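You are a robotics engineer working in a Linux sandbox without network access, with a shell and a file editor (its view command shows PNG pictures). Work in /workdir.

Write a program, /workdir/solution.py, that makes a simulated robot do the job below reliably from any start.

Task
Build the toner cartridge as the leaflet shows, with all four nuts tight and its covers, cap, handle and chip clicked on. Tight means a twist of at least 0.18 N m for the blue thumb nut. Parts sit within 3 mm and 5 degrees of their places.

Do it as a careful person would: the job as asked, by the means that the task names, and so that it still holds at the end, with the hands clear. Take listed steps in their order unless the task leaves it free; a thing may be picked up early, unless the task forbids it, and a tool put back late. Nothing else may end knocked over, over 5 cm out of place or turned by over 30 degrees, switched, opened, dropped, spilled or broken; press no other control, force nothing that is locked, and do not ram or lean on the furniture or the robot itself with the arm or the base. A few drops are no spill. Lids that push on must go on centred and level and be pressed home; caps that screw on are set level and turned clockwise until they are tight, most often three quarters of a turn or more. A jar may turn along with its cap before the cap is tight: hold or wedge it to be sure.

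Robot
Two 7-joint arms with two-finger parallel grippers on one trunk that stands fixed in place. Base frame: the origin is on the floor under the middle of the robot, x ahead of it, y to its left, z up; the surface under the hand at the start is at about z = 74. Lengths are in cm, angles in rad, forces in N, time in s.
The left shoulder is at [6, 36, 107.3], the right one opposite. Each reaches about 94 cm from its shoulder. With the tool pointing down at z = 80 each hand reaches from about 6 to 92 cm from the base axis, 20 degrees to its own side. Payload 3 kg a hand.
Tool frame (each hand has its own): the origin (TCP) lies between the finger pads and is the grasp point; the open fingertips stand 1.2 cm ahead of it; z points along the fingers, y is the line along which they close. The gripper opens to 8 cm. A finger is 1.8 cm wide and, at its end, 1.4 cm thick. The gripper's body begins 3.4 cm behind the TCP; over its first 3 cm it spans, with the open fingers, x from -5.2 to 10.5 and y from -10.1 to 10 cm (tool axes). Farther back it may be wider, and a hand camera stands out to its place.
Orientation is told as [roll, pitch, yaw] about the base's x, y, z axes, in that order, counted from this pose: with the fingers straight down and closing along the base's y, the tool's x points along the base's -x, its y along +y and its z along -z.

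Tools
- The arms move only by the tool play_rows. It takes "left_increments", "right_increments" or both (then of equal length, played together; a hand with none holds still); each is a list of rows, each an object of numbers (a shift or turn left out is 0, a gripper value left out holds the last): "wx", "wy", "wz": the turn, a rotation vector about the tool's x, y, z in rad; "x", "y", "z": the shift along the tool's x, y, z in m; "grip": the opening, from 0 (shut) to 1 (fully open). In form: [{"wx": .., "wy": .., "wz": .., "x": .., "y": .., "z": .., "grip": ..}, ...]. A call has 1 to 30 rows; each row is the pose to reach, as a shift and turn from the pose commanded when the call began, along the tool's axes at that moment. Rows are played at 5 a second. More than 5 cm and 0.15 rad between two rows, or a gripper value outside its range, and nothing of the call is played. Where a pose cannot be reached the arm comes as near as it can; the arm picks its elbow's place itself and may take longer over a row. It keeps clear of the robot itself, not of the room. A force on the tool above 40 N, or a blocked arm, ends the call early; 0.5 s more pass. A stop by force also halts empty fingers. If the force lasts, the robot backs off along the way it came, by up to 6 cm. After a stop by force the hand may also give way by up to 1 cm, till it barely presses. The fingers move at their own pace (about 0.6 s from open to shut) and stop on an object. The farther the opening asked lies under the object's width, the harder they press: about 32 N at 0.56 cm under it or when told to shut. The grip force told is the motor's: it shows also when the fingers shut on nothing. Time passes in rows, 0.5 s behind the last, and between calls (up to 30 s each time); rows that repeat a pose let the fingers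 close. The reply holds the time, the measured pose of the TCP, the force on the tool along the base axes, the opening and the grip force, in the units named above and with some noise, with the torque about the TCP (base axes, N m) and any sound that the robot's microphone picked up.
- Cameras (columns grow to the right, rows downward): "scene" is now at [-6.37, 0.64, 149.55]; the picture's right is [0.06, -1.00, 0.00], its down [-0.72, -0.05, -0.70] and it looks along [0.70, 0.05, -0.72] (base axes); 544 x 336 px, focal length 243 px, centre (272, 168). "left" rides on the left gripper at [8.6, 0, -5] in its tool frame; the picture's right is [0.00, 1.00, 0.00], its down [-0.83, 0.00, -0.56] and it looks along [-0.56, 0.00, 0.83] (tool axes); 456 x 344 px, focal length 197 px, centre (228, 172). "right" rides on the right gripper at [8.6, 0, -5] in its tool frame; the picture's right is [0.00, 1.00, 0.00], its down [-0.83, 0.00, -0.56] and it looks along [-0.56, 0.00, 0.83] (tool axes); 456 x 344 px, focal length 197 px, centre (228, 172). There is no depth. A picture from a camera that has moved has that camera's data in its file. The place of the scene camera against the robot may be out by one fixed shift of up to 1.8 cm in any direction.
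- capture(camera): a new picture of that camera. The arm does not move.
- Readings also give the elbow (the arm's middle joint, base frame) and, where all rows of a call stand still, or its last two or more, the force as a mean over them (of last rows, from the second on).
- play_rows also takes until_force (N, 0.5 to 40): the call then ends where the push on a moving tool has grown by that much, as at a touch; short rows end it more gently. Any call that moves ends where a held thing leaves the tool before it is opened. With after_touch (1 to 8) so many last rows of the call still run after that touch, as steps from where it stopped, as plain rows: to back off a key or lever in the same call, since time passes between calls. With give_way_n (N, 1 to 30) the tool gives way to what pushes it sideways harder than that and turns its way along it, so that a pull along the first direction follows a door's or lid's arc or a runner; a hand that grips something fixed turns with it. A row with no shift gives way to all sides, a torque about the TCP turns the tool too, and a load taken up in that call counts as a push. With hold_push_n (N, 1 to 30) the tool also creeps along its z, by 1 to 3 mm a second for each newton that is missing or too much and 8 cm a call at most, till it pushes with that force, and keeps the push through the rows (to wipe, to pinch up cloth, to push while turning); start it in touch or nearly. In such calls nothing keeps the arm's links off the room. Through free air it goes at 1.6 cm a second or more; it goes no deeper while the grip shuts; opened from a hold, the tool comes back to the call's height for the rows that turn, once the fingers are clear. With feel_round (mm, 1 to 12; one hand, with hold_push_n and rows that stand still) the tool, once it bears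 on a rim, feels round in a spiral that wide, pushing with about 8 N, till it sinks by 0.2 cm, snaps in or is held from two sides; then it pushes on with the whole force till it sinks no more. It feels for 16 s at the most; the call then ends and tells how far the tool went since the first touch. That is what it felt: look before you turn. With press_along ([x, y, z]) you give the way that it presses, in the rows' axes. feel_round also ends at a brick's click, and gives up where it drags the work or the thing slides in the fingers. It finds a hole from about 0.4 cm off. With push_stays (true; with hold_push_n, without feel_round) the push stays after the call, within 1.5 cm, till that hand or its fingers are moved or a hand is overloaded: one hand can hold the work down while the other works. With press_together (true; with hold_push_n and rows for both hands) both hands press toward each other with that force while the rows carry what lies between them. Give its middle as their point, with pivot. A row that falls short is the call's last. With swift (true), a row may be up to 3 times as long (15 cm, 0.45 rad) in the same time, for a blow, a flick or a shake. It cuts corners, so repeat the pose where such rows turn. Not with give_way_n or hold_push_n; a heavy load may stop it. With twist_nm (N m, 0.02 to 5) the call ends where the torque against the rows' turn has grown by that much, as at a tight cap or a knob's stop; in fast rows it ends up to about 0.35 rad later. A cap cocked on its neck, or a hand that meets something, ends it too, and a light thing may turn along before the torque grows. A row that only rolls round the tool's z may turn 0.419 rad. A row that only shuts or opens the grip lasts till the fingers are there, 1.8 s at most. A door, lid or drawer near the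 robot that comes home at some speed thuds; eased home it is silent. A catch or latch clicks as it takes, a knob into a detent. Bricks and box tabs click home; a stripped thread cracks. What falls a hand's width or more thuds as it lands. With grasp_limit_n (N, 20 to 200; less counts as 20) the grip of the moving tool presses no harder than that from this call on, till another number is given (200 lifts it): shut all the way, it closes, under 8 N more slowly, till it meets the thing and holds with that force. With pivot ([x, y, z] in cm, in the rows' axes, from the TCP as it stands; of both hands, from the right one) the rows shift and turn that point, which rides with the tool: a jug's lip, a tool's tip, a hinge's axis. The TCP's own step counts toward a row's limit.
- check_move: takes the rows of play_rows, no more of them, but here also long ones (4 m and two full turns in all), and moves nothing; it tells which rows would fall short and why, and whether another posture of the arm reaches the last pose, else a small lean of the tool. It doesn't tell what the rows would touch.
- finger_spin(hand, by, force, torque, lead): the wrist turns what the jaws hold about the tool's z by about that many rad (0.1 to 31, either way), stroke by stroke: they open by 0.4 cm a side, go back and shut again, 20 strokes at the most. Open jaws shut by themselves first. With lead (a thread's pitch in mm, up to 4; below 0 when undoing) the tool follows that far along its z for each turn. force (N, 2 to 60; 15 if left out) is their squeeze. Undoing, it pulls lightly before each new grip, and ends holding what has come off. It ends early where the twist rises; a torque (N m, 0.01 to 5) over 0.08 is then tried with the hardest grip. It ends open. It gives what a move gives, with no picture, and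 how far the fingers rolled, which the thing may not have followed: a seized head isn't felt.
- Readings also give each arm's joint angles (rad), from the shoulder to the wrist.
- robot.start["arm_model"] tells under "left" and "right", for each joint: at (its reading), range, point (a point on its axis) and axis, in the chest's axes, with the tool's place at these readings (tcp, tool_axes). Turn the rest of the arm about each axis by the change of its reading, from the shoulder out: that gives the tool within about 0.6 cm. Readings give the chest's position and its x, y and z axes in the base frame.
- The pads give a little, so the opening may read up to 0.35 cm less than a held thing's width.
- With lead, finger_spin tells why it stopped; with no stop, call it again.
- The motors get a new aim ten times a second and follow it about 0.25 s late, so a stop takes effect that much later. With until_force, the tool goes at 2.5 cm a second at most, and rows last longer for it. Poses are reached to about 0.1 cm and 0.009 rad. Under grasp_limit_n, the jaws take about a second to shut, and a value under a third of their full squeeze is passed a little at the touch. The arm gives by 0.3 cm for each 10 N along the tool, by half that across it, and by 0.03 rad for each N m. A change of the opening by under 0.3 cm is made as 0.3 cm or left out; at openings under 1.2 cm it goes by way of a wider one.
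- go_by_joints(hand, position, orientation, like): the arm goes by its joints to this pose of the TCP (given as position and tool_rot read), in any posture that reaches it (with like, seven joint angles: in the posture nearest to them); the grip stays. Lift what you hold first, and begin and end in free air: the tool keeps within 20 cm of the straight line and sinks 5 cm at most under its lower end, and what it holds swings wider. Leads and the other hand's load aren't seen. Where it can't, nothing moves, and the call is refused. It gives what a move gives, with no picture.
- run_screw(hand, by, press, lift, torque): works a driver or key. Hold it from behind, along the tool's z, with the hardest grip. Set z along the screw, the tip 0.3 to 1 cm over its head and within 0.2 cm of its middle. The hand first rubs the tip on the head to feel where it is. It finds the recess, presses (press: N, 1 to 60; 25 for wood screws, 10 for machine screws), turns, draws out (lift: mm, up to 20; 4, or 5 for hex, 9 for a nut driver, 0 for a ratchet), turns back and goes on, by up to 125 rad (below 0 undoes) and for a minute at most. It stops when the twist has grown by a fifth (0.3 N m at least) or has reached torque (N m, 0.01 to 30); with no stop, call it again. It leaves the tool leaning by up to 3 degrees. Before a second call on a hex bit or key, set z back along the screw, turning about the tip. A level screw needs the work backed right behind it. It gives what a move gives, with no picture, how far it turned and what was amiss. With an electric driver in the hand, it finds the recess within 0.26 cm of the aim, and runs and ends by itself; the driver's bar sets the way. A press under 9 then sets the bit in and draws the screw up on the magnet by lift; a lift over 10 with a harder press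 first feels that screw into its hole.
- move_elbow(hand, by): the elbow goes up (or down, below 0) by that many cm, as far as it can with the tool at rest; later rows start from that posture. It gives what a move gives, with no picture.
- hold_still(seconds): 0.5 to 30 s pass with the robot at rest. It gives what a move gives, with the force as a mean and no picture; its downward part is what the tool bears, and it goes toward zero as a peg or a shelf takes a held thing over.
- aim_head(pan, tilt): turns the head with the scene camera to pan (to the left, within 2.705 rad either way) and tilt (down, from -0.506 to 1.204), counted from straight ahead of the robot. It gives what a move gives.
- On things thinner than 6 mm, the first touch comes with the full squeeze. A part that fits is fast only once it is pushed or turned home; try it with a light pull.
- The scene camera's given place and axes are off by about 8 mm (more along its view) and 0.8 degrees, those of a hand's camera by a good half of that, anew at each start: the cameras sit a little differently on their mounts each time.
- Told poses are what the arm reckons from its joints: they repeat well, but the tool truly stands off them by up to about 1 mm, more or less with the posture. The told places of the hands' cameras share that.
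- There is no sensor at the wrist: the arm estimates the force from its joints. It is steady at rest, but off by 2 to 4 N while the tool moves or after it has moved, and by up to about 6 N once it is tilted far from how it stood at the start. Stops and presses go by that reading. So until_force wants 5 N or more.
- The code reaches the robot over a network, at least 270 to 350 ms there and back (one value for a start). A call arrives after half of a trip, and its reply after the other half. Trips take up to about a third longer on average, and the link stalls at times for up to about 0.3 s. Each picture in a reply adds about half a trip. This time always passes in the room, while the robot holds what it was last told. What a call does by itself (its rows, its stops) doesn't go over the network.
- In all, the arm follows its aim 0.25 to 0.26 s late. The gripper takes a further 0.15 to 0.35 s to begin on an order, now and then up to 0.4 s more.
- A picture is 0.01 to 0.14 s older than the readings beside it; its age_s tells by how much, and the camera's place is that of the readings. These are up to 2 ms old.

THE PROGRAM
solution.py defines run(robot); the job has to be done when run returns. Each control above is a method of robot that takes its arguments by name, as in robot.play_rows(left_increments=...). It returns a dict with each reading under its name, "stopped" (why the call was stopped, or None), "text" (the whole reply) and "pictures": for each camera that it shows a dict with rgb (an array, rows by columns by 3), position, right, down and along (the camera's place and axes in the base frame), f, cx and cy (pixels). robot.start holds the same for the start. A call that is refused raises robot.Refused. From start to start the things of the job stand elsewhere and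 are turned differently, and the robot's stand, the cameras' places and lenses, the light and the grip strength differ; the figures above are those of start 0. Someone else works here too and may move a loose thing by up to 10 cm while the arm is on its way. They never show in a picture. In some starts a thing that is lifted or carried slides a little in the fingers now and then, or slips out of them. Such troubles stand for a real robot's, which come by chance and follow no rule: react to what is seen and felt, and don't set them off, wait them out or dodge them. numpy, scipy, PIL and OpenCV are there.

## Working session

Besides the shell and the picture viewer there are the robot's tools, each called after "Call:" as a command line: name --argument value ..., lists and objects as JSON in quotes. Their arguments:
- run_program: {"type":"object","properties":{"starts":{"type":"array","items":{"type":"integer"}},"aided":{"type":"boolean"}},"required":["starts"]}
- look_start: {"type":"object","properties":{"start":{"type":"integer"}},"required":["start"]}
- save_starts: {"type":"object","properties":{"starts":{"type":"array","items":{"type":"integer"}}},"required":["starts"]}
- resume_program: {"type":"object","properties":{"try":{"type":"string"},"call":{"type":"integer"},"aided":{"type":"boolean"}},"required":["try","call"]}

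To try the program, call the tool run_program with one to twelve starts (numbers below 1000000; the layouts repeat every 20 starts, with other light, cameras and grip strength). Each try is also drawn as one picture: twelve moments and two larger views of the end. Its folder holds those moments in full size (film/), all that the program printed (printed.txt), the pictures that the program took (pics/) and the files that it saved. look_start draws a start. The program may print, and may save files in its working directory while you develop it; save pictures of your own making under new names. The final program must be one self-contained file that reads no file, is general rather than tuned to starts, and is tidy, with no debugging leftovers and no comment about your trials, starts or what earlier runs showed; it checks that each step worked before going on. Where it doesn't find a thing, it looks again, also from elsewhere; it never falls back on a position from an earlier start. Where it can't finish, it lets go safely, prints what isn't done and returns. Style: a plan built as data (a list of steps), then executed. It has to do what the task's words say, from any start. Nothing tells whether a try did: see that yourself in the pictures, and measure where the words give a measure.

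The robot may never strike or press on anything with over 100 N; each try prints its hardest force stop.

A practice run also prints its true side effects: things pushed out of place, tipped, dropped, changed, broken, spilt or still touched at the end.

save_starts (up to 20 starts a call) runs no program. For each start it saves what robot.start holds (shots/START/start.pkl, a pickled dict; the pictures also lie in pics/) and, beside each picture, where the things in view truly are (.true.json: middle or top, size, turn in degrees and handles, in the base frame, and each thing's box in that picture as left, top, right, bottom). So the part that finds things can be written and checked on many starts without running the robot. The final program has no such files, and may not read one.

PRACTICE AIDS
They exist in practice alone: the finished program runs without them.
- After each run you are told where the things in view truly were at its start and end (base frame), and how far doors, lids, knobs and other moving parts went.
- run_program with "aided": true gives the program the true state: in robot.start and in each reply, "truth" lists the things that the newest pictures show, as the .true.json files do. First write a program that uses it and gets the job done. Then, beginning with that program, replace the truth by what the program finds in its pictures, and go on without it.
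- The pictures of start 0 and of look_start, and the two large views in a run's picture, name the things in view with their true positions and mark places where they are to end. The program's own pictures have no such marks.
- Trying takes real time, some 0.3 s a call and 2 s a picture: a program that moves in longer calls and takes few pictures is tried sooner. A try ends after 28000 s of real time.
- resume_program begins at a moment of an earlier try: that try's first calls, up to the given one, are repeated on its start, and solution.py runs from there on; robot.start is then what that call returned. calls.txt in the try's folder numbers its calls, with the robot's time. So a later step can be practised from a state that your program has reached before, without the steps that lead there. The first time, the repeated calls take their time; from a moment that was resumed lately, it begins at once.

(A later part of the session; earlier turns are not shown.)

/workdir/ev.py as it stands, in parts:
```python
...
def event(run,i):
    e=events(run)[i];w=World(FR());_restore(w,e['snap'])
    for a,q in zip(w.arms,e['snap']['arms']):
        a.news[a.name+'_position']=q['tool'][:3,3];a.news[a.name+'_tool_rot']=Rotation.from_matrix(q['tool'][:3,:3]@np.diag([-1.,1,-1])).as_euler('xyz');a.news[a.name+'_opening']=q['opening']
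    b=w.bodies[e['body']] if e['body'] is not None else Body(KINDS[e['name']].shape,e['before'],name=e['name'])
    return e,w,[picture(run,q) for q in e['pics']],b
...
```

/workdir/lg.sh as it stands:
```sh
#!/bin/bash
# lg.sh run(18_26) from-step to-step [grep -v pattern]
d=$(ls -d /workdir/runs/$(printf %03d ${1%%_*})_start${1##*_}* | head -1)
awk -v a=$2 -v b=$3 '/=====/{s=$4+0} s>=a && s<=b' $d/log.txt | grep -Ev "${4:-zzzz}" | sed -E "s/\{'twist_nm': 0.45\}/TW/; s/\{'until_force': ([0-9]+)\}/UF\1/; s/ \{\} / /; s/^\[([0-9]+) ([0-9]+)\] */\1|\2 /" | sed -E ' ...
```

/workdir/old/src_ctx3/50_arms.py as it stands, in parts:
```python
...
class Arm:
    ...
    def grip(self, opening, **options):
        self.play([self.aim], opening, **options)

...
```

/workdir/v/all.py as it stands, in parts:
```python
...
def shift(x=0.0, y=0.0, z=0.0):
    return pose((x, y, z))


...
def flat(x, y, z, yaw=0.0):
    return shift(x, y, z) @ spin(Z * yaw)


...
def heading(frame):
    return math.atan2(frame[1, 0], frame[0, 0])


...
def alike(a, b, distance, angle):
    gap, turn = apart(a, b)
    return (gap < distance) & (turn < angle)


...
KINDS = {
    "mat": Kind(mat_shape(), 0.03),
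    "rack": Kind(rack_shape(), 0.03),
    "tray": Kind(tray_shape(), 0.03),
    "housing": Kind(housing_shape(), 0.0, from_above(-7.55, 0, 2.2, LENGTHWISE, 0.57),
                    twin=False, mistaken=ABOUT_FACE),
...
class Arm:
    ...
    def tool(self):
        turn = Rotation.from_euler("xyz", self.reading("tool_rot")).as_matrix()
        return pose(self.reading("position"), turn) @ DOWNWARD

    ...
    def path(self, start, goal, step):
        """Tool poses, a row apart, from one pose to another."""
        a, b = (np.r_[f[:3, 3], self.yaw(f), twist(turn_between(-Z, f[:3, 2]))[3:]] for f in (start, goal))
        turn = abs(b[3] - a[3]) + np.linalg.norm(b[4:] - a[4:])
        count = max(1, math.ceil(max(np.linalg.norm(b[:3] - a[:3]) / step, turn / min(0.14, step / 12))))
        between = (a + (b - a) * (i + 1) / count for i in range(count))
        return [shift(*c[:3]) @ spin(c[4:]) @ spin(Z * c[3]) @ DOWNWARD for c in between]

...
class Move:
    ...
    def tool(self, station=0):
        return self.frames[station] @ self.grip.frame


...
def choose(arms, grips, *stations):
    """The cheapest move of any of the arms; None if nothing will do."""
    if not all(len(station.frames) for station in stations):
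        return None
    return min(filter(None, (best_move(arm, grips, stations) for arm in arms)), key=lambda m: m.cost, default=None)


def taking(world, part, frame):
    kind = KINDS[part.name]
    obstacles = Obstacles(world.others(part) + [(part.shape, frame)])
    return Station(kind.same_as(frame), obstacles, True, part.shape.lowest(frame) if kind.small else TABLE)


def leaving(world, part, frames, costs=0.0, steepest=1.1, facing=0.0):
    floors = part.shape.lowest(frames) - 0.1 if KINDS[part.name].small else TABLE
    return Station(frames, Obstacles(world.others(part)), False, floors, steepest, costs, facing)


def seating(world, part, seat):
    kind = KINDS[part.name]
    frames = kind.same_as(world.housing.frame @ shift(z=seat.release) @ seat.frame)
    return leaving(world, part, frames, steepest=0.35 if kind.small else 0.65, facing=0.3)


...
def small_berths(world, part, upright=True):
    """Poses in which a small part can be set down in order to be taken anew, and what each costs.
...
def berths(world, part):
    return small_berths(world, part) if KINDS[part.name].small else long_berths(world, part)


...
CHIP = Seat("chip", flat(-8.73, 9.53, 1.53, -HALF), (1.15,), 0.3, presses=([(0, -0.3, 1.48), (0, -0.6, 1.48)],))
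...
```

```bash
cd /workdir && cp -r src old/src_ctx8 && W=200 ./lg.sh 26_41 20 22 "track|^zz" | head -150
```

```text
480|1088 ===== 20 click on the chip (wall 3735 cpu 93)
480|1088 route None cpu1.6
484|1096 refind #143 chip True 0.76/0.85 d[-.01,.01,0] at[62.11,-19.83,75.15] slant1.57 err 
484|1096 is_on False 
484|1096 route None cpu1.7
484|1096 STOP the chip could not be brought to its place
484|1096 ===== 21 click on the handle (wall 3751 cpu 98)
484|1096 route None cpu4.8
488|1108 refind #144 handle True 0.78/1.22 d[.02,.03,.03][0,-.009,0] at[56.9,-9.14,75.3] slant1.57 err 
488|1108 is_on False 
488|1108 route None cpu4.1
488|1108 STOP the handle could not be brought to its place
488|1108 ===== 22 click on the cap (wall 3776 cpu 108)
488|1108 route right seat=True c1.04 w2.58 lean[0,.0] tool[57.1,-2.47,76.28] to[69.7,-16.92,78.04] 
492|1119 refind #145 cap True 0.87/1.42 d[.02,.05,-.06][0,0,.151] at[57.08,-2.42,75.22] err[-.02,.08,-.08] 
492|1119 is_on False 
492|1119 route right seat=True c1.04 w2.58 lean[0,.0] tool[57.08,-2.42,76.22] to[69.7,-16.92,78.04] 
495|1125 . r UF8 at [57.12,-2.47,76.22] F [-3.0,.1,3.3] M [-.09,-.46,-.02] op 3.95 0.0   
496|1127 take op 2.48 f 30.2 
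498|1129 holds  n1 kept 1.76[.01,-.03,-.09] best 1.86[.02,-.03,-.08] d[.02,.02,.01][.02,-.01,0] 
498|1129 hold #146 cap  0.76/1.00 d[0,.04,.08][.004,0,0] at[69.71,-17.03,82.41] err[.01,-.03,-.09] 
501|1133 hold #148 cap  0.84/1.00 d[0,-.01,.01][.006,0,0] at[69.8,-16.98,79.87] slant0.02 err[0,.02,-.13] 
503|1137 . r UF7 at [69.68,-16.94,79.69] F [-3.1,-.6,4.0] M [-.14,-.45,.05] op 2.48 30.3   
503|1137 put_on True rel[-.04,.01,.13] 
504|1138 . r at [69.76,-16.88,79.72] F [-4.9,-1.3,8.2] M [-.14,-.44,.04] op 2.48 30.0   
505|1140 . r at [69.77,-16.87,79.71] F [-4.3,-1.9,11.2] M [-.15,-.45,.04] op 2.48 29.9   
506|1141 . r at [69.75,-16.93,79.59] F [-5.4,-2.3,14.2] M [-.25,-.3,.01] op 2.48 29.7  snap 
507|1142 . r at [69.76,-16.93,79.59] F [-6.6,-2.2,19.8] M [-.26,-.24,.02] op 2.48 30.2   
508|1144 . r at [69.76,-16.93,79.61] F [.1,-.5,.4] M [-.1,-.25,.05] op 2.48 29.8   
508|1144 push True 
510|1147 is_on True 
514|1151 refind #150 housing True 0.68/0.81 d[0,.02,-.02][.002,0,.004] at[74.76,-8.42,76.97] err[.05,-.02,-.03] 
514|1151 refind #151 cap True 0.70/1.47 d[.12,.03,-.09][-.003,.002,-.363] at[69.86,-16.92,78.53] err[.06,.08,-.27] 
514|1151 ===== 20 click on the chip (wall 3868 cpu 113)
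514|1151 route None cpu1.7
518|1159 refind #152 chip True 0.78/0.78 d[-.06,-.14,0][0,.002,0] at[62.17,-19.83,75.01] slant1.57 err cpu1.5
518|1159 is_on False 
518|1159 route None cpu1.8
518|1159 STOP the chip could not be brought to its place
518|1159 ===== 21 click on the handle (wall 3884 cpu 118)
518|1159 route right seat=False c3.14 w7.16 lean[.39,.92] tool[56.59,-9.14,76.38] to[57.38,-2.84,74.81] 
522|1168 refind #153 handle True 0.72/1.19 d[-.06,-.12,.06][0,.001,0] at[56.85,-9.19,75.43] slant1.57 err 
522|1168 is_on False 
522|1168 route right seat=False c3.07 w7.16 lean[.39,.92] tool[56.54,-9.19,76.5] to[57.38,-2.84,74.81] 
525|1175 . r UF8 at [56.56,-9.21,76.55] F [-3.8,-.7,-.7] M [-.07,-.71,-.03] op 8.0 0.1   
526|1177 take op 7.15 f 30.2 
528|1182 holds  n1 kept 1.44 best 1.85 d[0,-.62,-.28][-.2,0,0] 
530|1186 holds #155 n2 kept 1.62 best 1.75 d[-.03,-.13,-.07][-.04,0,0] 
531|1190 hold #154 handle  0.75/1.00 d[-.03,-.18,-.22][-.039,0,-.005] at[57.05,-2.66,77.97] slant0.22 err 
533|1193 . r UF7 at [57.9,-3.15,76.84] F [-3.2,-1.6,4.8] M [-.26,-.66,-.35] op 7.15 29.4   
535|1197 set_down None 
535|1197 is_on False 
535|1197 route right seat=True c0.58 w7.16 lean[0,.0] tool[57.04,-2.63,76.76] to[70.28,-8.17,78.03] 
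539|1201 refind #156 handle True 0.74/1.17 d[.03,.5,-.07][0,0,-.004] at[57.46,-2.91,75.89] err 
539|1201 is_on False 
539|1201 route right seat=True c0.61 w7.16 lean[0,.0] tool[57.46,-2.91,76.69] to[70.28,-8.17,78.03] 
541|1207 . r UF8 at [57.42,-2.91,76.68] F [-2.6,.1,2.5] M [-.2,-.26,-.05] op 7.75 0.0   
542|1209 take op 7.15 f 30.0 
544|1211 hold #157 handle  0.64/0.76 d[-.014,-.001,.001] at[70.26,-8.26,82.9] slant0.01 err 
546|1214 hold #159 handle  0.65/0.75 d[0,.02,.02][-.002,.001,-.001] at[70.25,-8.14,80.49] slant0.01 err 
547|1216 . r UF7 at [70.24,-8.15,80.24] F [-.8,-1.4,2.4] M [.07,-.07,-.08] op 7.15 29.8   
547|1216 put_on True rel[-.01,.08,.16] 
548|1218 . r at [70.27,-8.14,80.21] F [-2.4,-2.1,7.0] M [.01,.04,-.04] op 7.15 30.1   
549|1219 . r at [70.26,-8.14,80.2] F [-1.9,-2.6,10.2] M [-.03,.07,-.06] op 7.15 30.2   
550|1220 . r at [70.25,-8.15,80.17] F [-3.4,-3.5,14.1] M [-.07,.11,-.03] op 7.15 29.8   
551|1221 . r at [70.26,-8.15,80.15] F [-6.1,-5.1,19.6] M [-.03,.14,.02] op 7.15 30.2   
552|1223 . r at [70.27,-8.14,80.09] F [-8.6,-4.8,24.2] M [-.13,.22,-.03] op 7.17 30.1  snap 
553|1224 . r at [70.27,-8.14,80.09] F [-9.5,-5.7,30.1] M [-.18,.18,.01] op 7.17 29.4   
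554|1225 . r at [70.28,-8.14,80.09] F [.4,-.1,1.6] M [0,-.08,-.03] op 7.17 29.8   
554|1225 push True 
556|1228 is_on True 
560|1232 refind #161 housing True 0.72/0.78 d[.03,.01,.06][-.001,.002,-.001] at[74.77,-8.38,77.04] err[.06,.02,.04] 
560|1232 refind #162 handle True 0.77/1.09 d[-.01,.07,.01][-.002,-.001,0] at[70.33,-8.13,79.31] err 
```

```bash
cd /workdir && ls runs/026_start41* && python3 ev.py 1.5 2 26_41 143 152 && cat runs/026_start41/printed.txt | tail -20
```

```text
calls.txt
events.pkl
film
film.png
joints.pkl
log.txt
pics
printed.txt
solution.py
states.pkl
text295.txt
text371.txt
text394.txt
text422.txt
text443.txt
text464.txt
Could not click on the chip: the chip could not be brought to its place.
Could not click on the handle: the handle could not be brought to its place.
Could not click on the chip: the chip could not be brought to its place.
END 1232.1 ['click on the chip']
```

View /workdir/v/e.png

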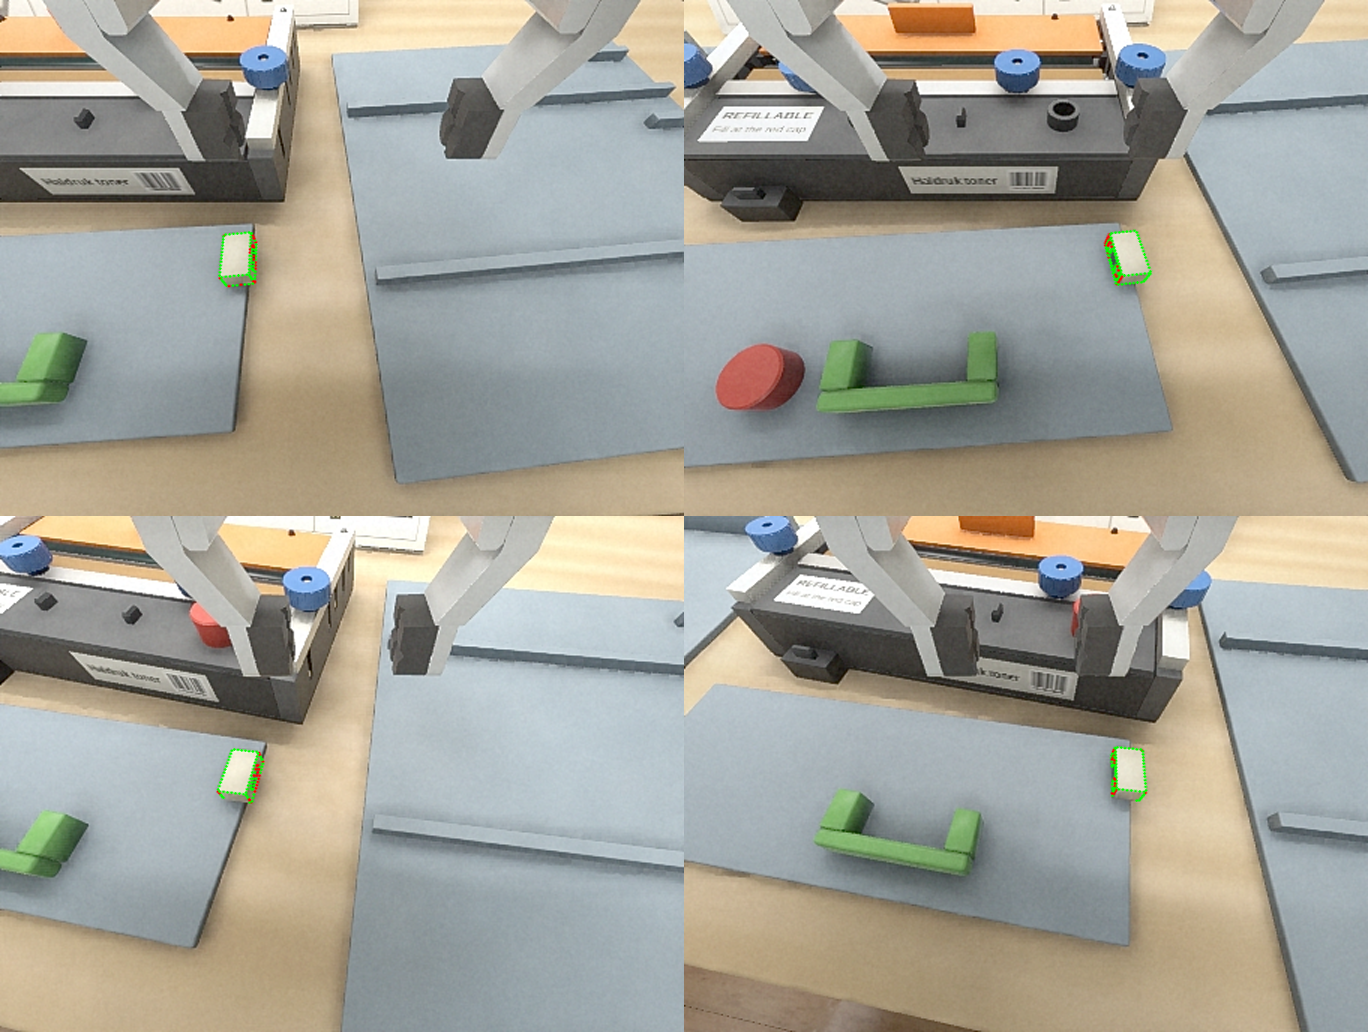

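```bash
cd /workdir && export OMP_NUM_THREADS=1 OPENBLAS_NUM_THREADS=1 && cat > v/q1.py <<'EOF'
import sys;sys.path.insert(0,'/workdir')
from ev import *
e,w,ps,b=event('26_41',152);b.frame=e['after']
np.set_printoptions(precision=2,suppress=True,linewidth=160)
print(b.frame)
for x in w.bodies: print(x.name,x.centre,heading(x.frame))
kind=KINDS['chip'];here=taking(w,b,b.frame);home=seating(w,b,CHIP)
print('here',choose(w.arms,kind.grips,here))
for arm in w.arms:
    m=choose([arm],kind.grips,here);print(arm.name,m and (m.cost,m.grip.width,m.tool()))
    m=choose([arm],kind.grips,home);print(arm.name,'home',m and (m.cost,m.grip.width,m.tool()))
frames,costs=berths(w,b);print(len(frames),np.unique(frames[:,:2,3].round(-1),axis=0))
for _ in range(8):
    move=choose(w.arms,kind.grips,here,leaving(w,b,frames,costs))
    print(move and (move.cost,move.arm.name,move.frames[1][:3,3]))
    if not move:break
    left = flat(*move.frames[1][:3, 3], heading(move.frames[1]))
    print(choose(w.arms, kind.grips, taking(w, b, shift(z=-0.1) @ left), home))
    other = ~alike(frames, move.frames[1], 1.5, 4);frames, costs = frames[other], costs[other]
frames, costs = small_berths(w, b, upright=False);print(len(frames))
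print(choose(w.arms, kind.grips, here, leaving(w, b, frames, costs)))
EOF
python3 v/q1.py
```

```text
[[ -1.    -0.    -0.05  62.2 ]
 [ -0.05  -0.     1.   -20.57]
 [ -0.     1.     0.    75.01]
 [  0.     0.     0.     1.  ]]
housing [74.76 -8.42 76.97] -0.05687140376942324
rack [71.04 25.14 75.39] 3.13050245163116
mat [59.38 -6.27 74.23] -0.0028662170197232065
tray [ 68.16 -39.87  74.69] 0.039315152050735755
leaflet [96.97 -8.65 86.84] 0.0
handle [56.9  -9.14 75.3 ] 1.566901706628997
chip [ 62.17 -19.83  75.01] -3.092210096461227
here None
left None
left home (np.float64(1.2024224170563587), 2.58, array([[-1.  ,  0.06,  0.  , 66.97],
       [ 0.06,  1.  ,  0.  ,  1.57],
       [-0.  ,  0.  , -1.  , 77.51],
       [ 0.  ,  0.  ,  0.  ,  1.  ]]))
right None
right home (np.float64(1.063981325883216), 2.58, array([[-1.  ,  0.06,  0.  , 66.97],
       [ 0.06,  1.  ,  0.  ,  1.57],
       [-0.  ,  0.  , -1.  , 77.51],
       [ 0.  ,  0.  ,  0.  ,  1.  ]]))
864 [[ 50. -30.]
 [ 60. -30.]
 [ 60. -20.]
 [ 60.   0.]
 [ 70. -40.]
 [ 70. -30.]
 [ 70.  10.]
 [ 70.  20.]]
None
432
None
```

```bash
cd /workdir && W=190 ./lg.sh 26_45 2 2 "track|^zz| \. " | head -60; W=190 ./lg.sh 26_45 7 7 "track|^zz| \. " | head -60
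```

```text
12|32 ===== 2 lay in the auger (wall 84 cpu 28)
12|32 route left seat=True c1.75 w2.1 lean[0,.0] tool[58.78,51.04,77.22] to[67.64,6.89,78.01] 
17|59 refind #2 auger True 0.55/0.74 d[-.11,.08,.19][0,-.001,-.004] at[63.28,51.21,76.65] err[.08,-.09,.05] 
17|59 is_on False 
17|59 route left seat=True c1.73 w2.1 lean[0,.0] tool[58.88,50.98,77.41] to[67.64,6.89,78.01] 
21|67 take op 1.97 f 36.9 
23|71 holds  n1 kept 0.63[-.05,-.14,.08] best 0.74[-.08,-.38,.25] d[.25,-.01,.18][0,.08,-.01] 
25|76 holds #4 n2 kept 0.99[-.04,-.09,-.01] best 1.00[-.04,.13,.02] d[-.21,-.02,.04] 
26|80 hold #3 auger  0.55/0.74 d[0,0,0] at[67.55,6.88,81.08] err[-.05,-.12,.08] 
28|82 hold #6 auger  0.55/0.74 d[0,0,0] at[67.55,6.92,78.58] err[-.15,-.08,.08] 
30|84 holds  n1 kept 0.69[-.06,-.09,.08] best 0.80[-.29,-2.14,1.03] d[2.05,.01,.96][0,-.06,.01] 
32|89 holds #9 n2 kept 1.00[-.06,-.05,.08] best 1.00[-.06,-.05,.08] d[0,0,0] 
33|93 hold #8 auger  0.55/0.74 d[0,.0,0] at[67.64,6.93,78.08] slant0.01 err[-.06,-.07,.08] 
33|93 put_on True rel[-.04,.06,2.27] cpu2.4
35|96 is_on True 
39|100 refind #10 housing True 0.84/1.01 d[.01,-.04,0][0,.001,.001] at[72.02,6.33,76.85] err[-.08,-.07,-.05] 
39|100 refind #11 auger True 0.63/0.80 d[.11,0,.12][0,.0,.001] at[67.56,6.78,75.93] err[-.14,-.22,.03] 
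39|100 is_on True 
130|257 ===== 7 put on the left bearing bar (wall 405 cpu 47)
130|257 is_on False 
130|257 route right seat=False c2.17 w1.4 lean[.1,.1] tool[77.37,-36.83,76.94] to[58.4,-2.5,74.51] 
130|257 route right seat=False c2.17 w1.4 lean[.1,.1] tool[77.37,-36.83,76.94] to[58.4,-2.5,74.51] 
135|269 refind #47 bar True 0.86/1.39 d[.03,.04,-.03][0,0,.003] at[74.21,-36.59,75.84] err[.01,.01,-.06] 
135|269 is_on False 
135|269 route right seat=False c2.18 w1.4 lean[.1,.1] tool[77.4,-36.78,76.9] to[54.5,-2.5,74.51] 
138|276 take op 1.3 f 36.8 
140|280 hold #48 bar  0.91/1.03 d[-.02,-.01,.01][0,-.005,.001] at[54.36,-2.53,76.84] slant0.01 err[-.04,.07,-.06] 
144|288 set_down None 
144|288 is_on False 
144|288 route left seat=True c1.06 w1.4 lean[0,.0] tool[57.69,-2.52,75.94] to[74.89,19.47,77.89] 
149|298 refind #49 bar True 0.65/1.22 d[.01,-.01,.01][-.001,.001,-.012] at[54.5,-2.54,74.98] err[0,-.04,-.02] 
149|298 is_on False 
149|298 route left seat=True c0.82 w1.4 lean[0,.0] tool[57.7,-2.56,75.95] to[74.89,19.47,77.89] 
154|306 take op 1.28 f 37.4 
156|310 hold #50 bar  0.87/0.89 d[-.07,.03,-.02][-.001,.002,-.005] at[74.74,19.65,83.08] err[-.06,.05,-.02] 
159|314 hold #52 bar  0.91/0.98 d[-.02,0,.01][0,-.001,-.001] at[74.88,19.46,80.65] err[-.02,.06,-.05] 
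163|319 hold #54 bar  0.93/0.96 d[-.01,0,0][0,-.001,0] at[74.88,19.44,79.33] err[-.02,.04,-.07] 
164|319 hold #55 bar  0.94/0.96 d[-.01,0,0] at[74.88,19.44,79.33] err[-.02,.04,-.07] 
166|322 hold #57 bar  0.93/0.87 d[-.01,0,0][0,.0,0] at[74.86,19.44,78.32] err[-.04,.04,-.08] 
166|322 put_on True rel[0,.0,.13] 
168|326 is_on True 
172|330 refind #58 housing True 0.70/0.81 d[.05,-.07,-.05][-.001,-.001,.002] at[72.18,6.3,76.89] err[-.02,-.1,-.01] 
172|330 refind #59 bar True 0.69/1.19 d[.01,-.08,.04][-.001,-.001,-.002] at[74.86,19.35,78.23] err[-.04,-.05,.03] 
172|330 is_on True 
```

```bash
cd /workdir && W=200 ./lg.sh 26_45 13 14 "track|^zz" | head -90
```

```text
293|524 ===== 13 put on nut 3 (wall 879 cpu 71)
293|524 is_on False 
293|524 route left seat=False c3.26 w2.6 lean[.02,.39] tool[52.03,22.74,76.07] to[66.48,40.97,74.89] cpu3.2
293|524 route left seat=False c3.25 w2.6 lean[.02,.39] tool[52.03,22.74,76.07] to[66.2,46.04,74.89] cpu2.9
298|542 refind #102 nut True 0.75/1.19 d[-.02,-.08,.09][-.069,.067,.221] at[52.01,23.32,74.93] slant0.72 err[.01,.02,-.17] 
298|542 is_on False 
298|542 route left seat=False c2.87 w2.6 lean[.25,.39] tool[51.79,23.3,76.16] to[66.74,30.74,74.71] cpu2.2
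302|553 . l UF8 at [51.71,23.29,76.15] F [-.4,-.7,1.0] M [.03,.05,0] op 3.99 0.0   
303|554 take op 2.52 f 36.8 
305|558 hold #103 nut  0.76/1.05 d[0,.03,.02][.001,0,0] at[66.67,30.8,77.5] slant0.14 err[-.03,.1,-.1] 
307|561 . l UF7 at [66.72,30.09,76.5] F [-.5,.2,1.0] M [-.15,-.12,-.11] op 2.52 36.8   
309|564 set_down None 
309|564 is_on False 
309|564 route left seat=True c0.51 w2.6 lean[0,.0] tool[66.73,30.82,76.4] to[71.35,12.61,78.95] 
313|568 refind #104 nut True 0.87/1.28 d[.11,.16,-.14][0,0,-.233] at[66.62,30.65,75.26] err[-.08,.05,-.04] 
313|568 is_on False 
313|568 route left seat=True c0.57 w2.6 lean[0,.0] tool[66.61,30.65,76.26] to[71.35,12.61,78.95] 
315|574 . l UF8 at [66.68,30.65,76.33] F [1.3,-1.5,1.3] M [.1,.17,.06] op 4.01 0.0   
316|575 take op 2.46 f 36.9 
317|578 . l at [68.85,22.48,81.46] F [-.3,.8,.2] M [-.11,.02,.04] op 0.0 27.6 STOP r7 the held thing left the tool  
317|578 go TROUBLE the nut slipped out of the fingers
317|578 travel TROUBLE the nut slipped out of the fingers
317|578 put_on TROUBLE the nut slipped out of the fingers
317|578 is_on False 
317|578 route left seat=True c0.57 w2.6 lean[.01,0] tool[68.83,22.51,76.75] to[71.35,12.61,78.95] 
321|582 refind #105 housing True 0.72/0.82 d[-.12,.03,-.03][-.004,-.001,-.004] at[71.97,6.04,77.32] err[-.1,.03,.01] 
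321|582 refind #106 nut True 0.86/1.16 d[-1.36,-2.47,-1.04][-.006,.002,-1.662] at[68.17,25.23,74.7] err[-.03,.03,0] 
321|582 is_on False 
321|582 route left seat=True c0.56 w2.6 lean[0,.0] tool[68.17,25.23,75.7] to[71.25,12.68,78.9] 
323|588 . l UF8 at [68.24,25.23,75.73] F [1.1,-.6,.9] M [0,.23,.04] op 3.99 0.0   
324|590 take op 2.48 f 37.1 
326|594 hold #107 nut  0.89/0.82 d[.01,-.01,-.01][.007,0,.0] at[71.27,12.68,83.11] slant0.01 err[-.03,-.02,.01] 
329|598 hold #109 nut  0.82/0.84 d[0,-.01,.01][-.005,0,.0] at[71.32,12.68,80.58] err[-.08,-.02,-.12] 
332|603 . l UF7 at [71.28,12.58,81.21] F [.8,.7,.3] M [-.09,.21,-.05] op 2.48 37.4 STOP r3 force  
333|605 . l {HP8,} at [71.32,12.58,81.19] F [-.3,-.2,8.3] M [.03,.14,.05] op 2.48 36.8   
334|609 . l {HP8,,'feel_round': 4} at [71.36,12.64,80.49] F [2.0,-.7,1.4] M [.01,.19,.03] op 2.48 36.9 STOP r6 it sank and bears again,or is held from two sides  
334|609 put_on True rel[.09,0,.58] 
336|612 is_on True 
340|616 refind #111 housing True 0.65/0.93 d[-.03,-.01,-.03][.003,-.003,.003] at[71.96,6.02,77.28] err[-.02,0,-.03] 
340|616 refind #112 nut True 0.82/1.22 d[.12,-.04,-.09][.002,-.001,.159] at[71.39,12.61,79.42] err[-.01,.01,-.08] 
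340|616 is_on True 
340|616 ===== 14 put on nut 4 (wall 1027 cpu 88)
340|616 route left seat=False c2.81 w2.6 lean[.65,.52] tool[56.51,24.07,76.46] to[66.49,30.98,74.89] 
344|625 refind #113 nut True 0.82/0.93 d[-.15,-.69,1.56][.005,3.135,0] at[56.29,24.69,75.17] slant1.57 err[-.01,-.01,-.13] 
344|625 is_on False 
344|625 route left seat=False c2.64 w2.6 lean[.26,.91] tool[56.18,25.52,75.79] to[61.27,40.44,74.89] 
348|634 . l UF8 at [56.17,25.51,75.74] F [1.8,-.7,2.1] M [.06,.26,-.06] op 3.97 0.1   
349|636 take op 2.44 f 36.9 
351|640 hold #114 nut  0.82/0.96 d[0,-.03,.01][.005,0,0] at[61.17,40.69,77.55] slant0.40 err[-.03,.09,-.05] 
353|644 . l UF7 at [61.16,40.58,76.61] F [-.5,.6,-.2] M [-.02,-.16,-.05] op 2.44 36.9   
355|647 set_down None 
355|647 is_on False 
355|647 route left seat=True c1.22 w2.6 lean[.43,.26] tool[60.84,41.14,76.56] to[72.09,19.69,79.27] 
359|652 refind #115 nut True 0.84/1.27 d[-.03,.41,-.34][.405,.728,-2.021] at[61.25,40.39,75.33] err[-.05,-.01,.03] 
359|652 is_on False 
359|652 route left seat=True c0.55 w2.6 lean[0,.0] tool[61.25,40.39,76.33] to[72.09,19.69,79.27] 
361|657 . l UF8 at [61.29,40.35,76.37] F [.7,-.5,2.1] M [-.04,.05,.02] op 4.03 0.0   
362|659 take op 2.46 f 36.9 
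364|662 holds  n1 kept 0.43[-.06,-.01,.25] best 1.64[.12,-.03,-.18] d[-.01,.18,-.44][.01,0,0] 
365|666 q [.419,.389,.201,1.955,.134,.403,-.375]
365|666 . r at [62.31,3.91,97.23] F [1.4,1.5,-.9] M [.02,.25,-.14] op 3.19 0.1   [('right hand out of reach,approached as far as the arm can','row 14 (row 14: the arm would meet the other arm; short b
365|666 go TROUBLE the right arm did not get there (fell short)
365|666 travel TROUBLE the right arm did not get there (fell short)
366|670 hold #116 nut  0.85/0.79 d[-.01,.18,-.44][.007,.002,0] at[72.32,19.67,83.02] slant0.01 err[.12,.07,-.18] 
368|671 holds  n1 kept 1.59[.18,.03,-.12] best 1.70[.14,.01,-.1] d[.02,-.03,.02] 
368|671 hold #117 nut  0.87/0.84 d[.04,-.03,.02][-.004,.001,0] at[72.04,19.61,83.4] err[.14,.01,-.1] 
370|674 hold #119 nut  0.80/0.82 d[0,-.01,.01] at[72.07,19.75,81.0] err[.07,-.05,-.2] 
371|676 . l UF7 at [72.04,19.75,81.52] F [1.6,-.6,.5] M [0,.16,.17] op 2.46 37.0   
371|676 put_on True rel[.05,.05,.76] 
373|680 is_on True 
377|684 refind #121 housing True 0.66/0.86 d[0,.02,-.06][.001,.004,.001] at[71.95,6.03,77.32] err[-.02,.02,.01] 
377|684 refind #122 nut True 0.81/1.17 d[-.04,0,-.15][.002,-.001,.494] at[72.02,19.71,79.82] err[-.08,.01,-.08] 
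377|684 is_on True 
```

```bash
cd /workdir && W=200 ./lg.sh 26_45 20 21 "track|^zz|is_on| \. . at" | head -90
```

```text
583|1347 ===== 20 click on the chip (wall 4698 cpu 114)
583|1347 route None 
588|1358 refind #152 chip True 0.62/0.98 d[.21,.05,-.08][.351,-.081,-.49] at[50.03,17.8,75.13] slant1.57 err cpu1.5
588|1358 route left seat=False c3.63 w2.58 lean[.26,.91] tool[49.77,17.83,76.09] to[54.5,19.67,74.72] 
592|1367 . l UF8 at [49.77,17.85,76.08] F [-.1,-.7,.8] M [-.05,0,.09] op 3.99 0.1   
593|1369 take op 2.54 f 37.2 
595|1373 hold #153 chip  0.71/0.55 d[.01,-.04,-.02][-.001,.001,0] at[54.23,19.55,77.48] slant0.40 err 
597|1377 . l UF7 at [54.94,19.93,76.15] F [.2,.2,3.6] M [.12,-.02,-.13] op 2.54 36.8 STOP r4 force  
599|1380 set_down None 
599|1380 route left seat=True c1.21 w2.58 lean[0,.0] tool[53.95,19.36,76.36] to[65.77,16.86,75.79] 
603|1385 refind #154 chip True 0.70/0.75 d[0,-.46,-.11][0,0,-.011] at[54.7,19.79,75.26] err 
603|1385 route left seat=True c1.28 w2.58 lean[0,.0] tool[54.35,19.6,76.26] to[65.77,16.86,75.79] 
605|1391 . l UF8 at [54.29,19.6,76.26] F [.7,-.4,0] M [-.05,.04,.06] op 3.95 0.1   
606|1392 take op 2.52 f 37.5 
608|1395 hold #155 chip  0.72/0.74 d[.01,-.02,.04][.003,0,.0] at[65.8,16.84,79.88] slant0.01 err 
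610|1398 hold #157 chip  0.66/0.72 d[0,-.01,0][-.001,0,.0] at[65.67,16.9,77.31] err 
613|1403 . l UF7 at [65.19,16.91,77.79] F [.2,0,1.3] M [.06,.01,-.06] op 2.52 36.8 STOP r3 force  
614|1405 . l {HP8,} at [65.21,16.91,77.68] F [-1.8,1.0,7.0] M [.02,.09,-.04] op 2.52 37.0   
615|1422 . l {HP8,,'feel_round': 4} at [65.43,16.95,77.55] F [3.4,4.0,7.9] M [.06,.01,.13] op 2.52 36.8   
615|1422 put_on True rel[-.04,.31,.38] 
616|1424 . l at [65.43,16.95,77.5] F [3.9,4.2,11.1] M [.05,-.01,.13] op 2.52 37.1   
617|1425 . l at [65.43,16.93,77.18] F [4.6,4.3,10.6] M [.05,.26,.12] op 2.52 36.9  snap 
618|1426 . l at [65.43,16.93,77.18] F [3.2,5.1,14.6] M [.03,.28,.12] op 2.52 37.4   
619|1427 . l at [65.34,16.9,77.2] F [5.0,4.0,6.5] M [-.08,.28,.1] op 2.52 37.1   
619|1427 push True 
625|1435 refind #159 housing True 0.66/0.82 d[.11,-.12,-.07][-.001,.002,-.012] at[72.35,6.29,77.0] slant0.01 err[-.06,0,0] 
625|1435 refind #160 chip True 0.67/0.83 d[.07,.2,.01][-.005,.004,.006] at[65.81,16.8,76.23] err 
625|1435 ===== 21 click on the handle (wall 4911 cpu 121)
625|1435 route left seat=True c0.66 w7.16 lean[0,.01] tool[51.52,8.75,76.59] to[67.91,6.94,78.05] 
629|1442 refind #161 handle True 0.66/1.06 d[-.06,-.09,.02][0,0,.001] at[51.61,8.69,75.81] err 
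629|1442 route left seat=True c0.61 w7.16 lean[0,.01] tool[51.61,8.69,76.61] to[67.91,6.94,78.05] 
632|1450 . l UF8 at [51.6,8.74,76.62] F [.3,.2,.5] M [-.08,.12,.02] op 7.96 0.1   
633|1451 take op 7.16 f 36.8 
634|1453 . l at [61.67,7.59,81.58] F [.6,-.8,.4] M [.08,.03,.06] op 0.0 27.3 STOP r5 the held thing left the tool  
634|1453 go TROUBLE the handle slipped out of the fingers
634|1453 travel TROUBLE the handle slipped out of the fingers
634|1453 put_on TROUBLE the handle slipped out of the fingers
634|1453 route left seat=True c0.57 w7.16 lean[.01,.01] tool[61.67,7.59,77.2] to[67.91,6.94,78.05] 
638|1457 refind #162 housing True 0.70/0.94 d[.02,.02,.01][.002,-.003,.001] at[72.36,6.3,77.0] slant0.01 err[-.05,0,.0] 
638|1457 refind #163 handle True 0.58/1.07 d[.01,-6.32,-.54][-.005,.007,.078] at[55.39,8.13,75.84] err cpu1.5
638|1457 route left seat=True c0.59 w7.16 lean[0,.01] tool[55.39,8.13,76.64] to[67.92,6.94,78.05] 
640|1464 . l UF8 at [55.42,8.09,76.69] F [-.1,-.1,1.3] M [.06,.05,.1] op 7.98 0.1   
641|1466 take op 7.16 f 37.2 
643|1469 holds  n1 kept 1.07 best 1.23 d[.05,-.32,.19][-.41,0,-.01] 
645|1473 holds #165 n2 kept 1.38 best 1.38 d[0,0,0] 
646|1477 hold #164 handle  0.54/0.84 d[0,.05,.02][-.021,0,.001] at[67.98,6.94,82.97] slant0.02 err 
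648|1479 hold #167 handle  0.52/0.79 d[0,-.01,0][.001,0,0] at[67.94,7.0,80.48] slant0.01 err 
650|1483 . l UF7 at [67.89,6.99,80.19] F [.9,-.2,2.3] M [-.08,-.02,.11] op 7.16 37.1   
650|1483 put_on True rel[0,.0,.14] cpu1.8
651|1484 . l at [67.91,6.98,80.15] F [.1,.4,6.5] M [-.03,.12,.08] op 7.16 37.0   
652|1486 . l at [67.94,6.95,80.17] F [-2.0,2.4,10.7] M [-.16,.17,.08] op 7.16 36.7   
653|1487 . l at [67.94,6.95,80.16] F [-.6,1.3,14.0] M [-.23,.11,.03] op 7.16 36.6   
654|1488 . l at [67.92,6.95,80.03] F [-2.5,2.6,17.7] M [-.17,.26,.14] op 7.16 36.8  snap 
655|1490 . l at [67.94,6.95,80.03] F [-3.5,3.1,21.5] M [-.21,.28,.18] op 7.16 36.7   
656|1491 . l at [67.92,6.96,80.03] F [2.7,.6,.6] M [-.28,0,.18] op 7.16 36.7   
656|1491 push True 
662|1498 refind #169 housing True 0.66/0.90 d[-.06,-.04,.04][-.004,0,0] at[72.33,6.34,77.01] err[.02,.04,.01] 
662|1498 refind #170 handle True 0.76/1.12 d[.03,-.03,0][.001,-.004,-3.139] at[67.91,6.96,79.28] err 
```

```bash
cd /workdir && W=230 ./lg.sh 26_45 15 18 "^zz|is_on|TW at" | head -90
```

```text
377|684 ===== 15 tighten nut 1 (wall 1128 cpu 97)
377|684 stance left seat=False c0.29 w-1.4 lean[0] tool[76.38,19.18,80.37] to[72.75,6.22,73.96] 
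379|690 track #123 housing True 0.61/0.61 d[-.02,0,-.03][-.001,-.003,-.002] at[71.96,6.33,77.29] err[-.05,.03,-.02] 
381|694 . l UF7 at [76.4,19.13,79.77] F [-1.0,-1.3,5.5] M [-.09,.17,.01] op 0.0 25.1   
382|696 . l {HP15,,'push_stays': True} at [76.42,19.13,79.77] F [-3.2,1.0,14.0] M [0,.28,-.03] op 0.0 25.8   
382|696 hold_down None 
384|704 q [.182,.88,.431,1.412,-.414,.944,-2.953]
384|704 . r at [69.49,-.86,84.42] F [.5,.1,-1.5] M [0,.08,-.03] op 3.78 0.1   [('right hand out of reach,approached as far as the arm can','row 7 (row 7: the arm would meet the other arm; short by 1.3 cm and 0.087 rad)')]
384|704 go TROUBLE the right arm did not get there (fell short)
384|704 travel TROUBLE the right arm did not get there (fell short)
384|704 screw_down TROUBLE the right arm did not get there (fell short)
386|706 q [.18,.874,.431,1.417,-.414,.941,-2.95]
386|706 . r at [69.43,-.89,84.53] F [.1,.9,-.6] M [-.02,.04,-.06] op 3.3 0.0   [('right hand out of reach,approached as far as the arm can','row 1 (row 1: the arm would meet the other arm; short by 0.7 cm and 0.0 rad)')]
391|719 refind #124 housing True 0.75/0.81 d[.15,-.01,.05][.002,0,.002] at[72.1,6.29,77.35] err[.09,-.01,.04] 
391|719 oversee  
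392|724 stance left seat=False c0.41 w-1.4 lean[0] tool[76.48,19.15,80.41] to[72.88,6.19,73.99] 
394|728 track #125 housing True 0.61/0.63 d[-.15,0,-.08][-.003,.001,-.002] at[71.96,6.32,77.27] err[-.05,.02,-.04] 
396|733 . l UF7 at [76.43,19.15,79.79] F [-.3,.1,.7] M [-.07,-.01,-.05] op 0.0 26.0 STOP r6 force  
397|735 . l {HP15,,'push_stays': True} at [76.45,19.13,79.79] F [-3.0,2.2,14.3] M [.05,.31,-.03] op 0.0 25.2   
397|735 hold_down None 
399|742 q [.267,.845,.311,1.426,-.291,.922,-2.998]
399|742 . r at [69.33,-.89,84.56] F [.8,-.1,.3] M [.13,.07,0] op 3.78 0.1   [('right hand out of reach,approached as far as the arm can','row 7 (row 7: the arm would meet the other arm; short by 1.4 cm and 0.087 rad)')]
399|742 go TROUBLE the right arm did not get there (fell short)
399|742 travel TROUBLE the right arm did not get there (fell short)
399|742 screw_down TROUBLE the right arm did not get there (fell short)
401|744 q [.267,.843,.311,1.428,-.291,.92,-2.998]
401|744 . r at [69.37,-.94,84.63] F [.4,-.2,-.6] M [.16,-.03,.01] op 3.3 0.2   [('right hand out of reach,approached as far as the arm can','row 1 (row 1: the arm would meet the other arm; short by 0.7 cm and 0.0 rad)')]
406|757 refind #126 housing True 0.76/0.78 d[.14,0,.08][.002,-.001,.002] at[72.09,6.3,77.35] err[.08,0,.04] 
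406|757 oversee  
407|762 stance left seat=False c0.42 w-1.4 lean[0] tool[76.48,19.16,80.4] to[72.87,6.2,73.99] 
409|765 track #127 housing True 0.61/0.62 d[-.09,-.02,-.06][-.002,.001,-.001] at[72.01,6.29,77.29] err[0,-.01,-.02] 
411|770 . l UF7 at [76.44,19.19,79.79] F [1.2,.7,1.8] M [-.14,.16,-.06] op 0.0 25.2 STOP r6 force  
412|772 . l {HP15,,'push_stays': True} at [76.46,19.18,79.78] F [-1.6,2.0,13.6] M [-.08,.3,-.05] op 0.0 25.3   
412|772 hold_down None 
414|779 q [.353,.826,.197,1.433,-.187,.904,-3.056]
414|779 . r at [69.37,-.92,84.58] F [.4,-1.4,-.1] M [.2,.07,-.12] op 3.78 0.1   [('right hand out of reach,approached as far as the arm can','row 7 (row 7: the arm would meet the other arm; short by 1.4 cm and 0.087 rad)')]
414|779 go TROUBLE the right arm did not get there (fell short)
414|779 travel TROUBLE the right arm did not get there (fell short)
414|779 screw_down TROUBLE the right arm did not get there (fell short)
416|782 q [.353,.82,.199,1.436,-.187,.908,-3.056]
416|782 . r at [69.31,-.92,84.86] F [-.6,.4,-.8] M [.02,0,-.08] op 3.3 0.0   [('right hand out of reach,approached as far as the arm can','row 1 (row 1: the arm would meet the other arm; short by 0.5 cm and 0.0 rad)')]
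421|795 refind #128 housing True 0.76/0.78 d[.14,0,-.02][.002,-.001,-.001] at[72.14,6.27,77.26] err[.03,-.03,-.05] 
421|795 oversee  
421|795 STOP the nut is not tight
421|795 ===== 16 tighten nut 2 (wall 1382 cpu 100)
422|800 stance left seat=False c0.41 w-1.4 lean[0] tool[76.55,19.13,80.32] to[72.92,6.17,73.9] 
424|803 track #129 housing True 0.62/0.62 d[-.14,-.02,.02][-.002,.002,-.002] at[72.01,6.28,77.28] err[-.11,-.02,-.03] 
426|808 . l UF7 at [76.5,19.1,79.8] F [.5,.7,1.1] M [-.01,.08,.08] op 0.0 25.3 STOP r6 force  
427|810 . l {HP15,,'push_stays': True} at [76.51,19.1,79.79] F [-3.3,2.3,14.6] M [0,.24,.07] op 0.0 25.3   
427|810 hold_down None 
430|818 track #130 housing True 0.68/0.39 d[.07,-.01,-.06][.002,-.004,.004] at[72.06,6.25,77.22] err[-.05,-.05,-.09] 
432|822 . r UF8 at [68.95,-6.77,80.65] F [.1,.9,.7] M [.01,.03,-.09] op 3.78 0.1   
435|832 . r TW at [68.91,-6.76,80.59] F [.3,.1,-.3] M [.02,-.04,-.04] op 2.52 36.5   
436|840 . r TW at [68.91,-6.79,80.66] F [-.9,1.5,-.4] M [-.08,.03,-.06] op 2.46 37.5   
437|849 . r TW at [68.92,-6.77,80.64] F [-.4,.1,.4] M [.06,-.01,-.03] op 2.5 36.9   
438|856 . r TW at [68.89,-6.8,80.65] F [-1.6,-.1,.1] M [.07,.01,-.08] op 2.48 37.1   
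439|865 . r TW at [68.91,-6.76,80.66] F [.8,1.2,-1.2] M [.05,.09,-.15] op 2.46 36.8   
440|873 . r TW at [68.91,-6.76,80.64] F [-.9,1.0,2.3] M [-.05,-.1,-.05] op 2.5 36.8   
441|880 . r TW at [68.91,-6.77,80.65] F [-1.0,1.4,1.7] M [-.04,-.06,-.03] op 2.46 36.6   
442|884 . r TW at [68.91,-6.77,80.57] F [-1.0,.2,2.0] M [.11,-.1,-.15] op 2.46 37.5 STOP r12 torque
446|901 . r {'hand': 'right','by': 6,'force': 60,'torque': 0.25,'lead': 1.0} at [68.84,-6.8,80.63] F [2.2,1.5,.6] M [-.01,.28,-.1] op 3.84 0.0 the twist at the wrist rose to the torque asked for  
446|901 screw_down True 
449|904 track #131 housing True 0.67/0.30 d[.09,-.03,.11][-.001,0,-.009] at[72.14,6.22,77.34] err[.03,.02,.03] 
449|904 height_on_stud 0.0 
449|904 ===== 17 tighten nut 3 (wall 2042 cpu 102)
451|910 stance right seat=False c0.31 w-1.4 lean[0] tool[73.18,-7.32,80.41] to[72.92,6.12,73.98] 
453|914 track #132 housing True 0.69/0.48 d[-.04,.03,-.05][.002,.004,.002] at[72.12,6.25,77.29] err[.01,.05,-.02] 
455|919 . r UF7 at [73.2,-7.29,79.86] F [-1.6,-.6,1.5] M [.13,-.04,-.03] op 0.0 28.7 STOP r5 force  
456|921 . r {HP15,,'push_stays': True} at [73.27,-7.24,79.86] F [-4.8,-2.7,13.9] M [.12,.07,-.06] op 0.0 28.9   
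456|921 hold_down None 
458|926 track #133 housing True 0.63/0.52 d[.02,.05,-.03][.001,-.001,.002] at[72.13,6.3,77.26] err[.02,0,-.05] 
460|931 . l UF8 at [71.4,12.59,80.18] F [.2,1.2,.1] M [-.1,.09,-.05] op 3.8 0.0   
462|941 . l TW at [71.41,12.66,80.17] F [-1.6,.2,1.1] M [-.04,-.05,-.03] op 2.46 36.9   
463|949 . l TW at [71.4,12.59,80.13] F [-.4,1.1,1.5] M [-.2,.08,.07] op 2.52 36.9   
464|957 . l TW at [71.39,12.64,80.14] F [.6,.3,.7] M [-.03,.06,-.09] op 2.46 37.0   
465|965 . l TW at [71.38,12.61,80.1] F [.2,.3,-.1] M [0,-.01,.14] op 2.5 37.1   
466|973 . l TW at [71.4,12.66,80.11] F [.2,.2,.9] M [-.03,-.06,.11] op 2.5 37.1   
467|980 . l TW at [71.39,12.63,80.13] F [-.4,-1.2,.8] M [.06,.19,.06] op 2.46 37.1   
468|989 . l TW at [71.38,12.64,80.12] F [-.5,-.3,-1.1] M [-.02,0,.05] op 2.5 37.2   
469|992 . l TW at [71.41,12.64,80.09] F [.9,-2.3,-.2] M [.1,.1,.16] op 2.46 36.5 STOP r12 torque
473|1009 . l {'hand': 'left','by': 6,'force': 60,'torque': 0.25,'lead': 1.0} at [71.25,12.62,80.17] F [1.0,.6,.5] M [-.1,.19,-.09] op 3.84 0.0 the twist at the wrist rose to the torque asked for  
473|1009 screw_down True 
476|1012 track #134 housing True 0.57/0.62 d[-.2,.01,-.03][-.003,-.002,.013] at[71.93,6.33,77.23] err[-.08,.03,-.08] 
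476|1012 height_on_stud 0.0 
476|1012 ===== 18 tighten nut 4 (wall 2850 cpu 104)
479|1022 track #135 housing True 0.69/0.28 d[.04,.06,.02][.002,.001,0] at[71.98,6.39,77.25] err[-.03,.09,-.06] 
482|1027 . l UF8 at [71.93,19.71,80.63] F [2.1,.1,.5] M [-.04,.26,.1] op 3.76 0.0   
486|1039 . l TW at [71.94,19.8,80.61] F [.9,-.6,-.1] M [.01,0,.07] op 2.5 37.2   
487|1047 . l TW at [71.93,19.79,80.62] F [3.1,.7,1.6] M [-.15,.21,.06] op 2.48 37.3   
488|1055 . l TW at [71.92,19.79,80.62] F [.6,-1.2,.5] M [0,.1,.05] op 2.48 37.5   
```

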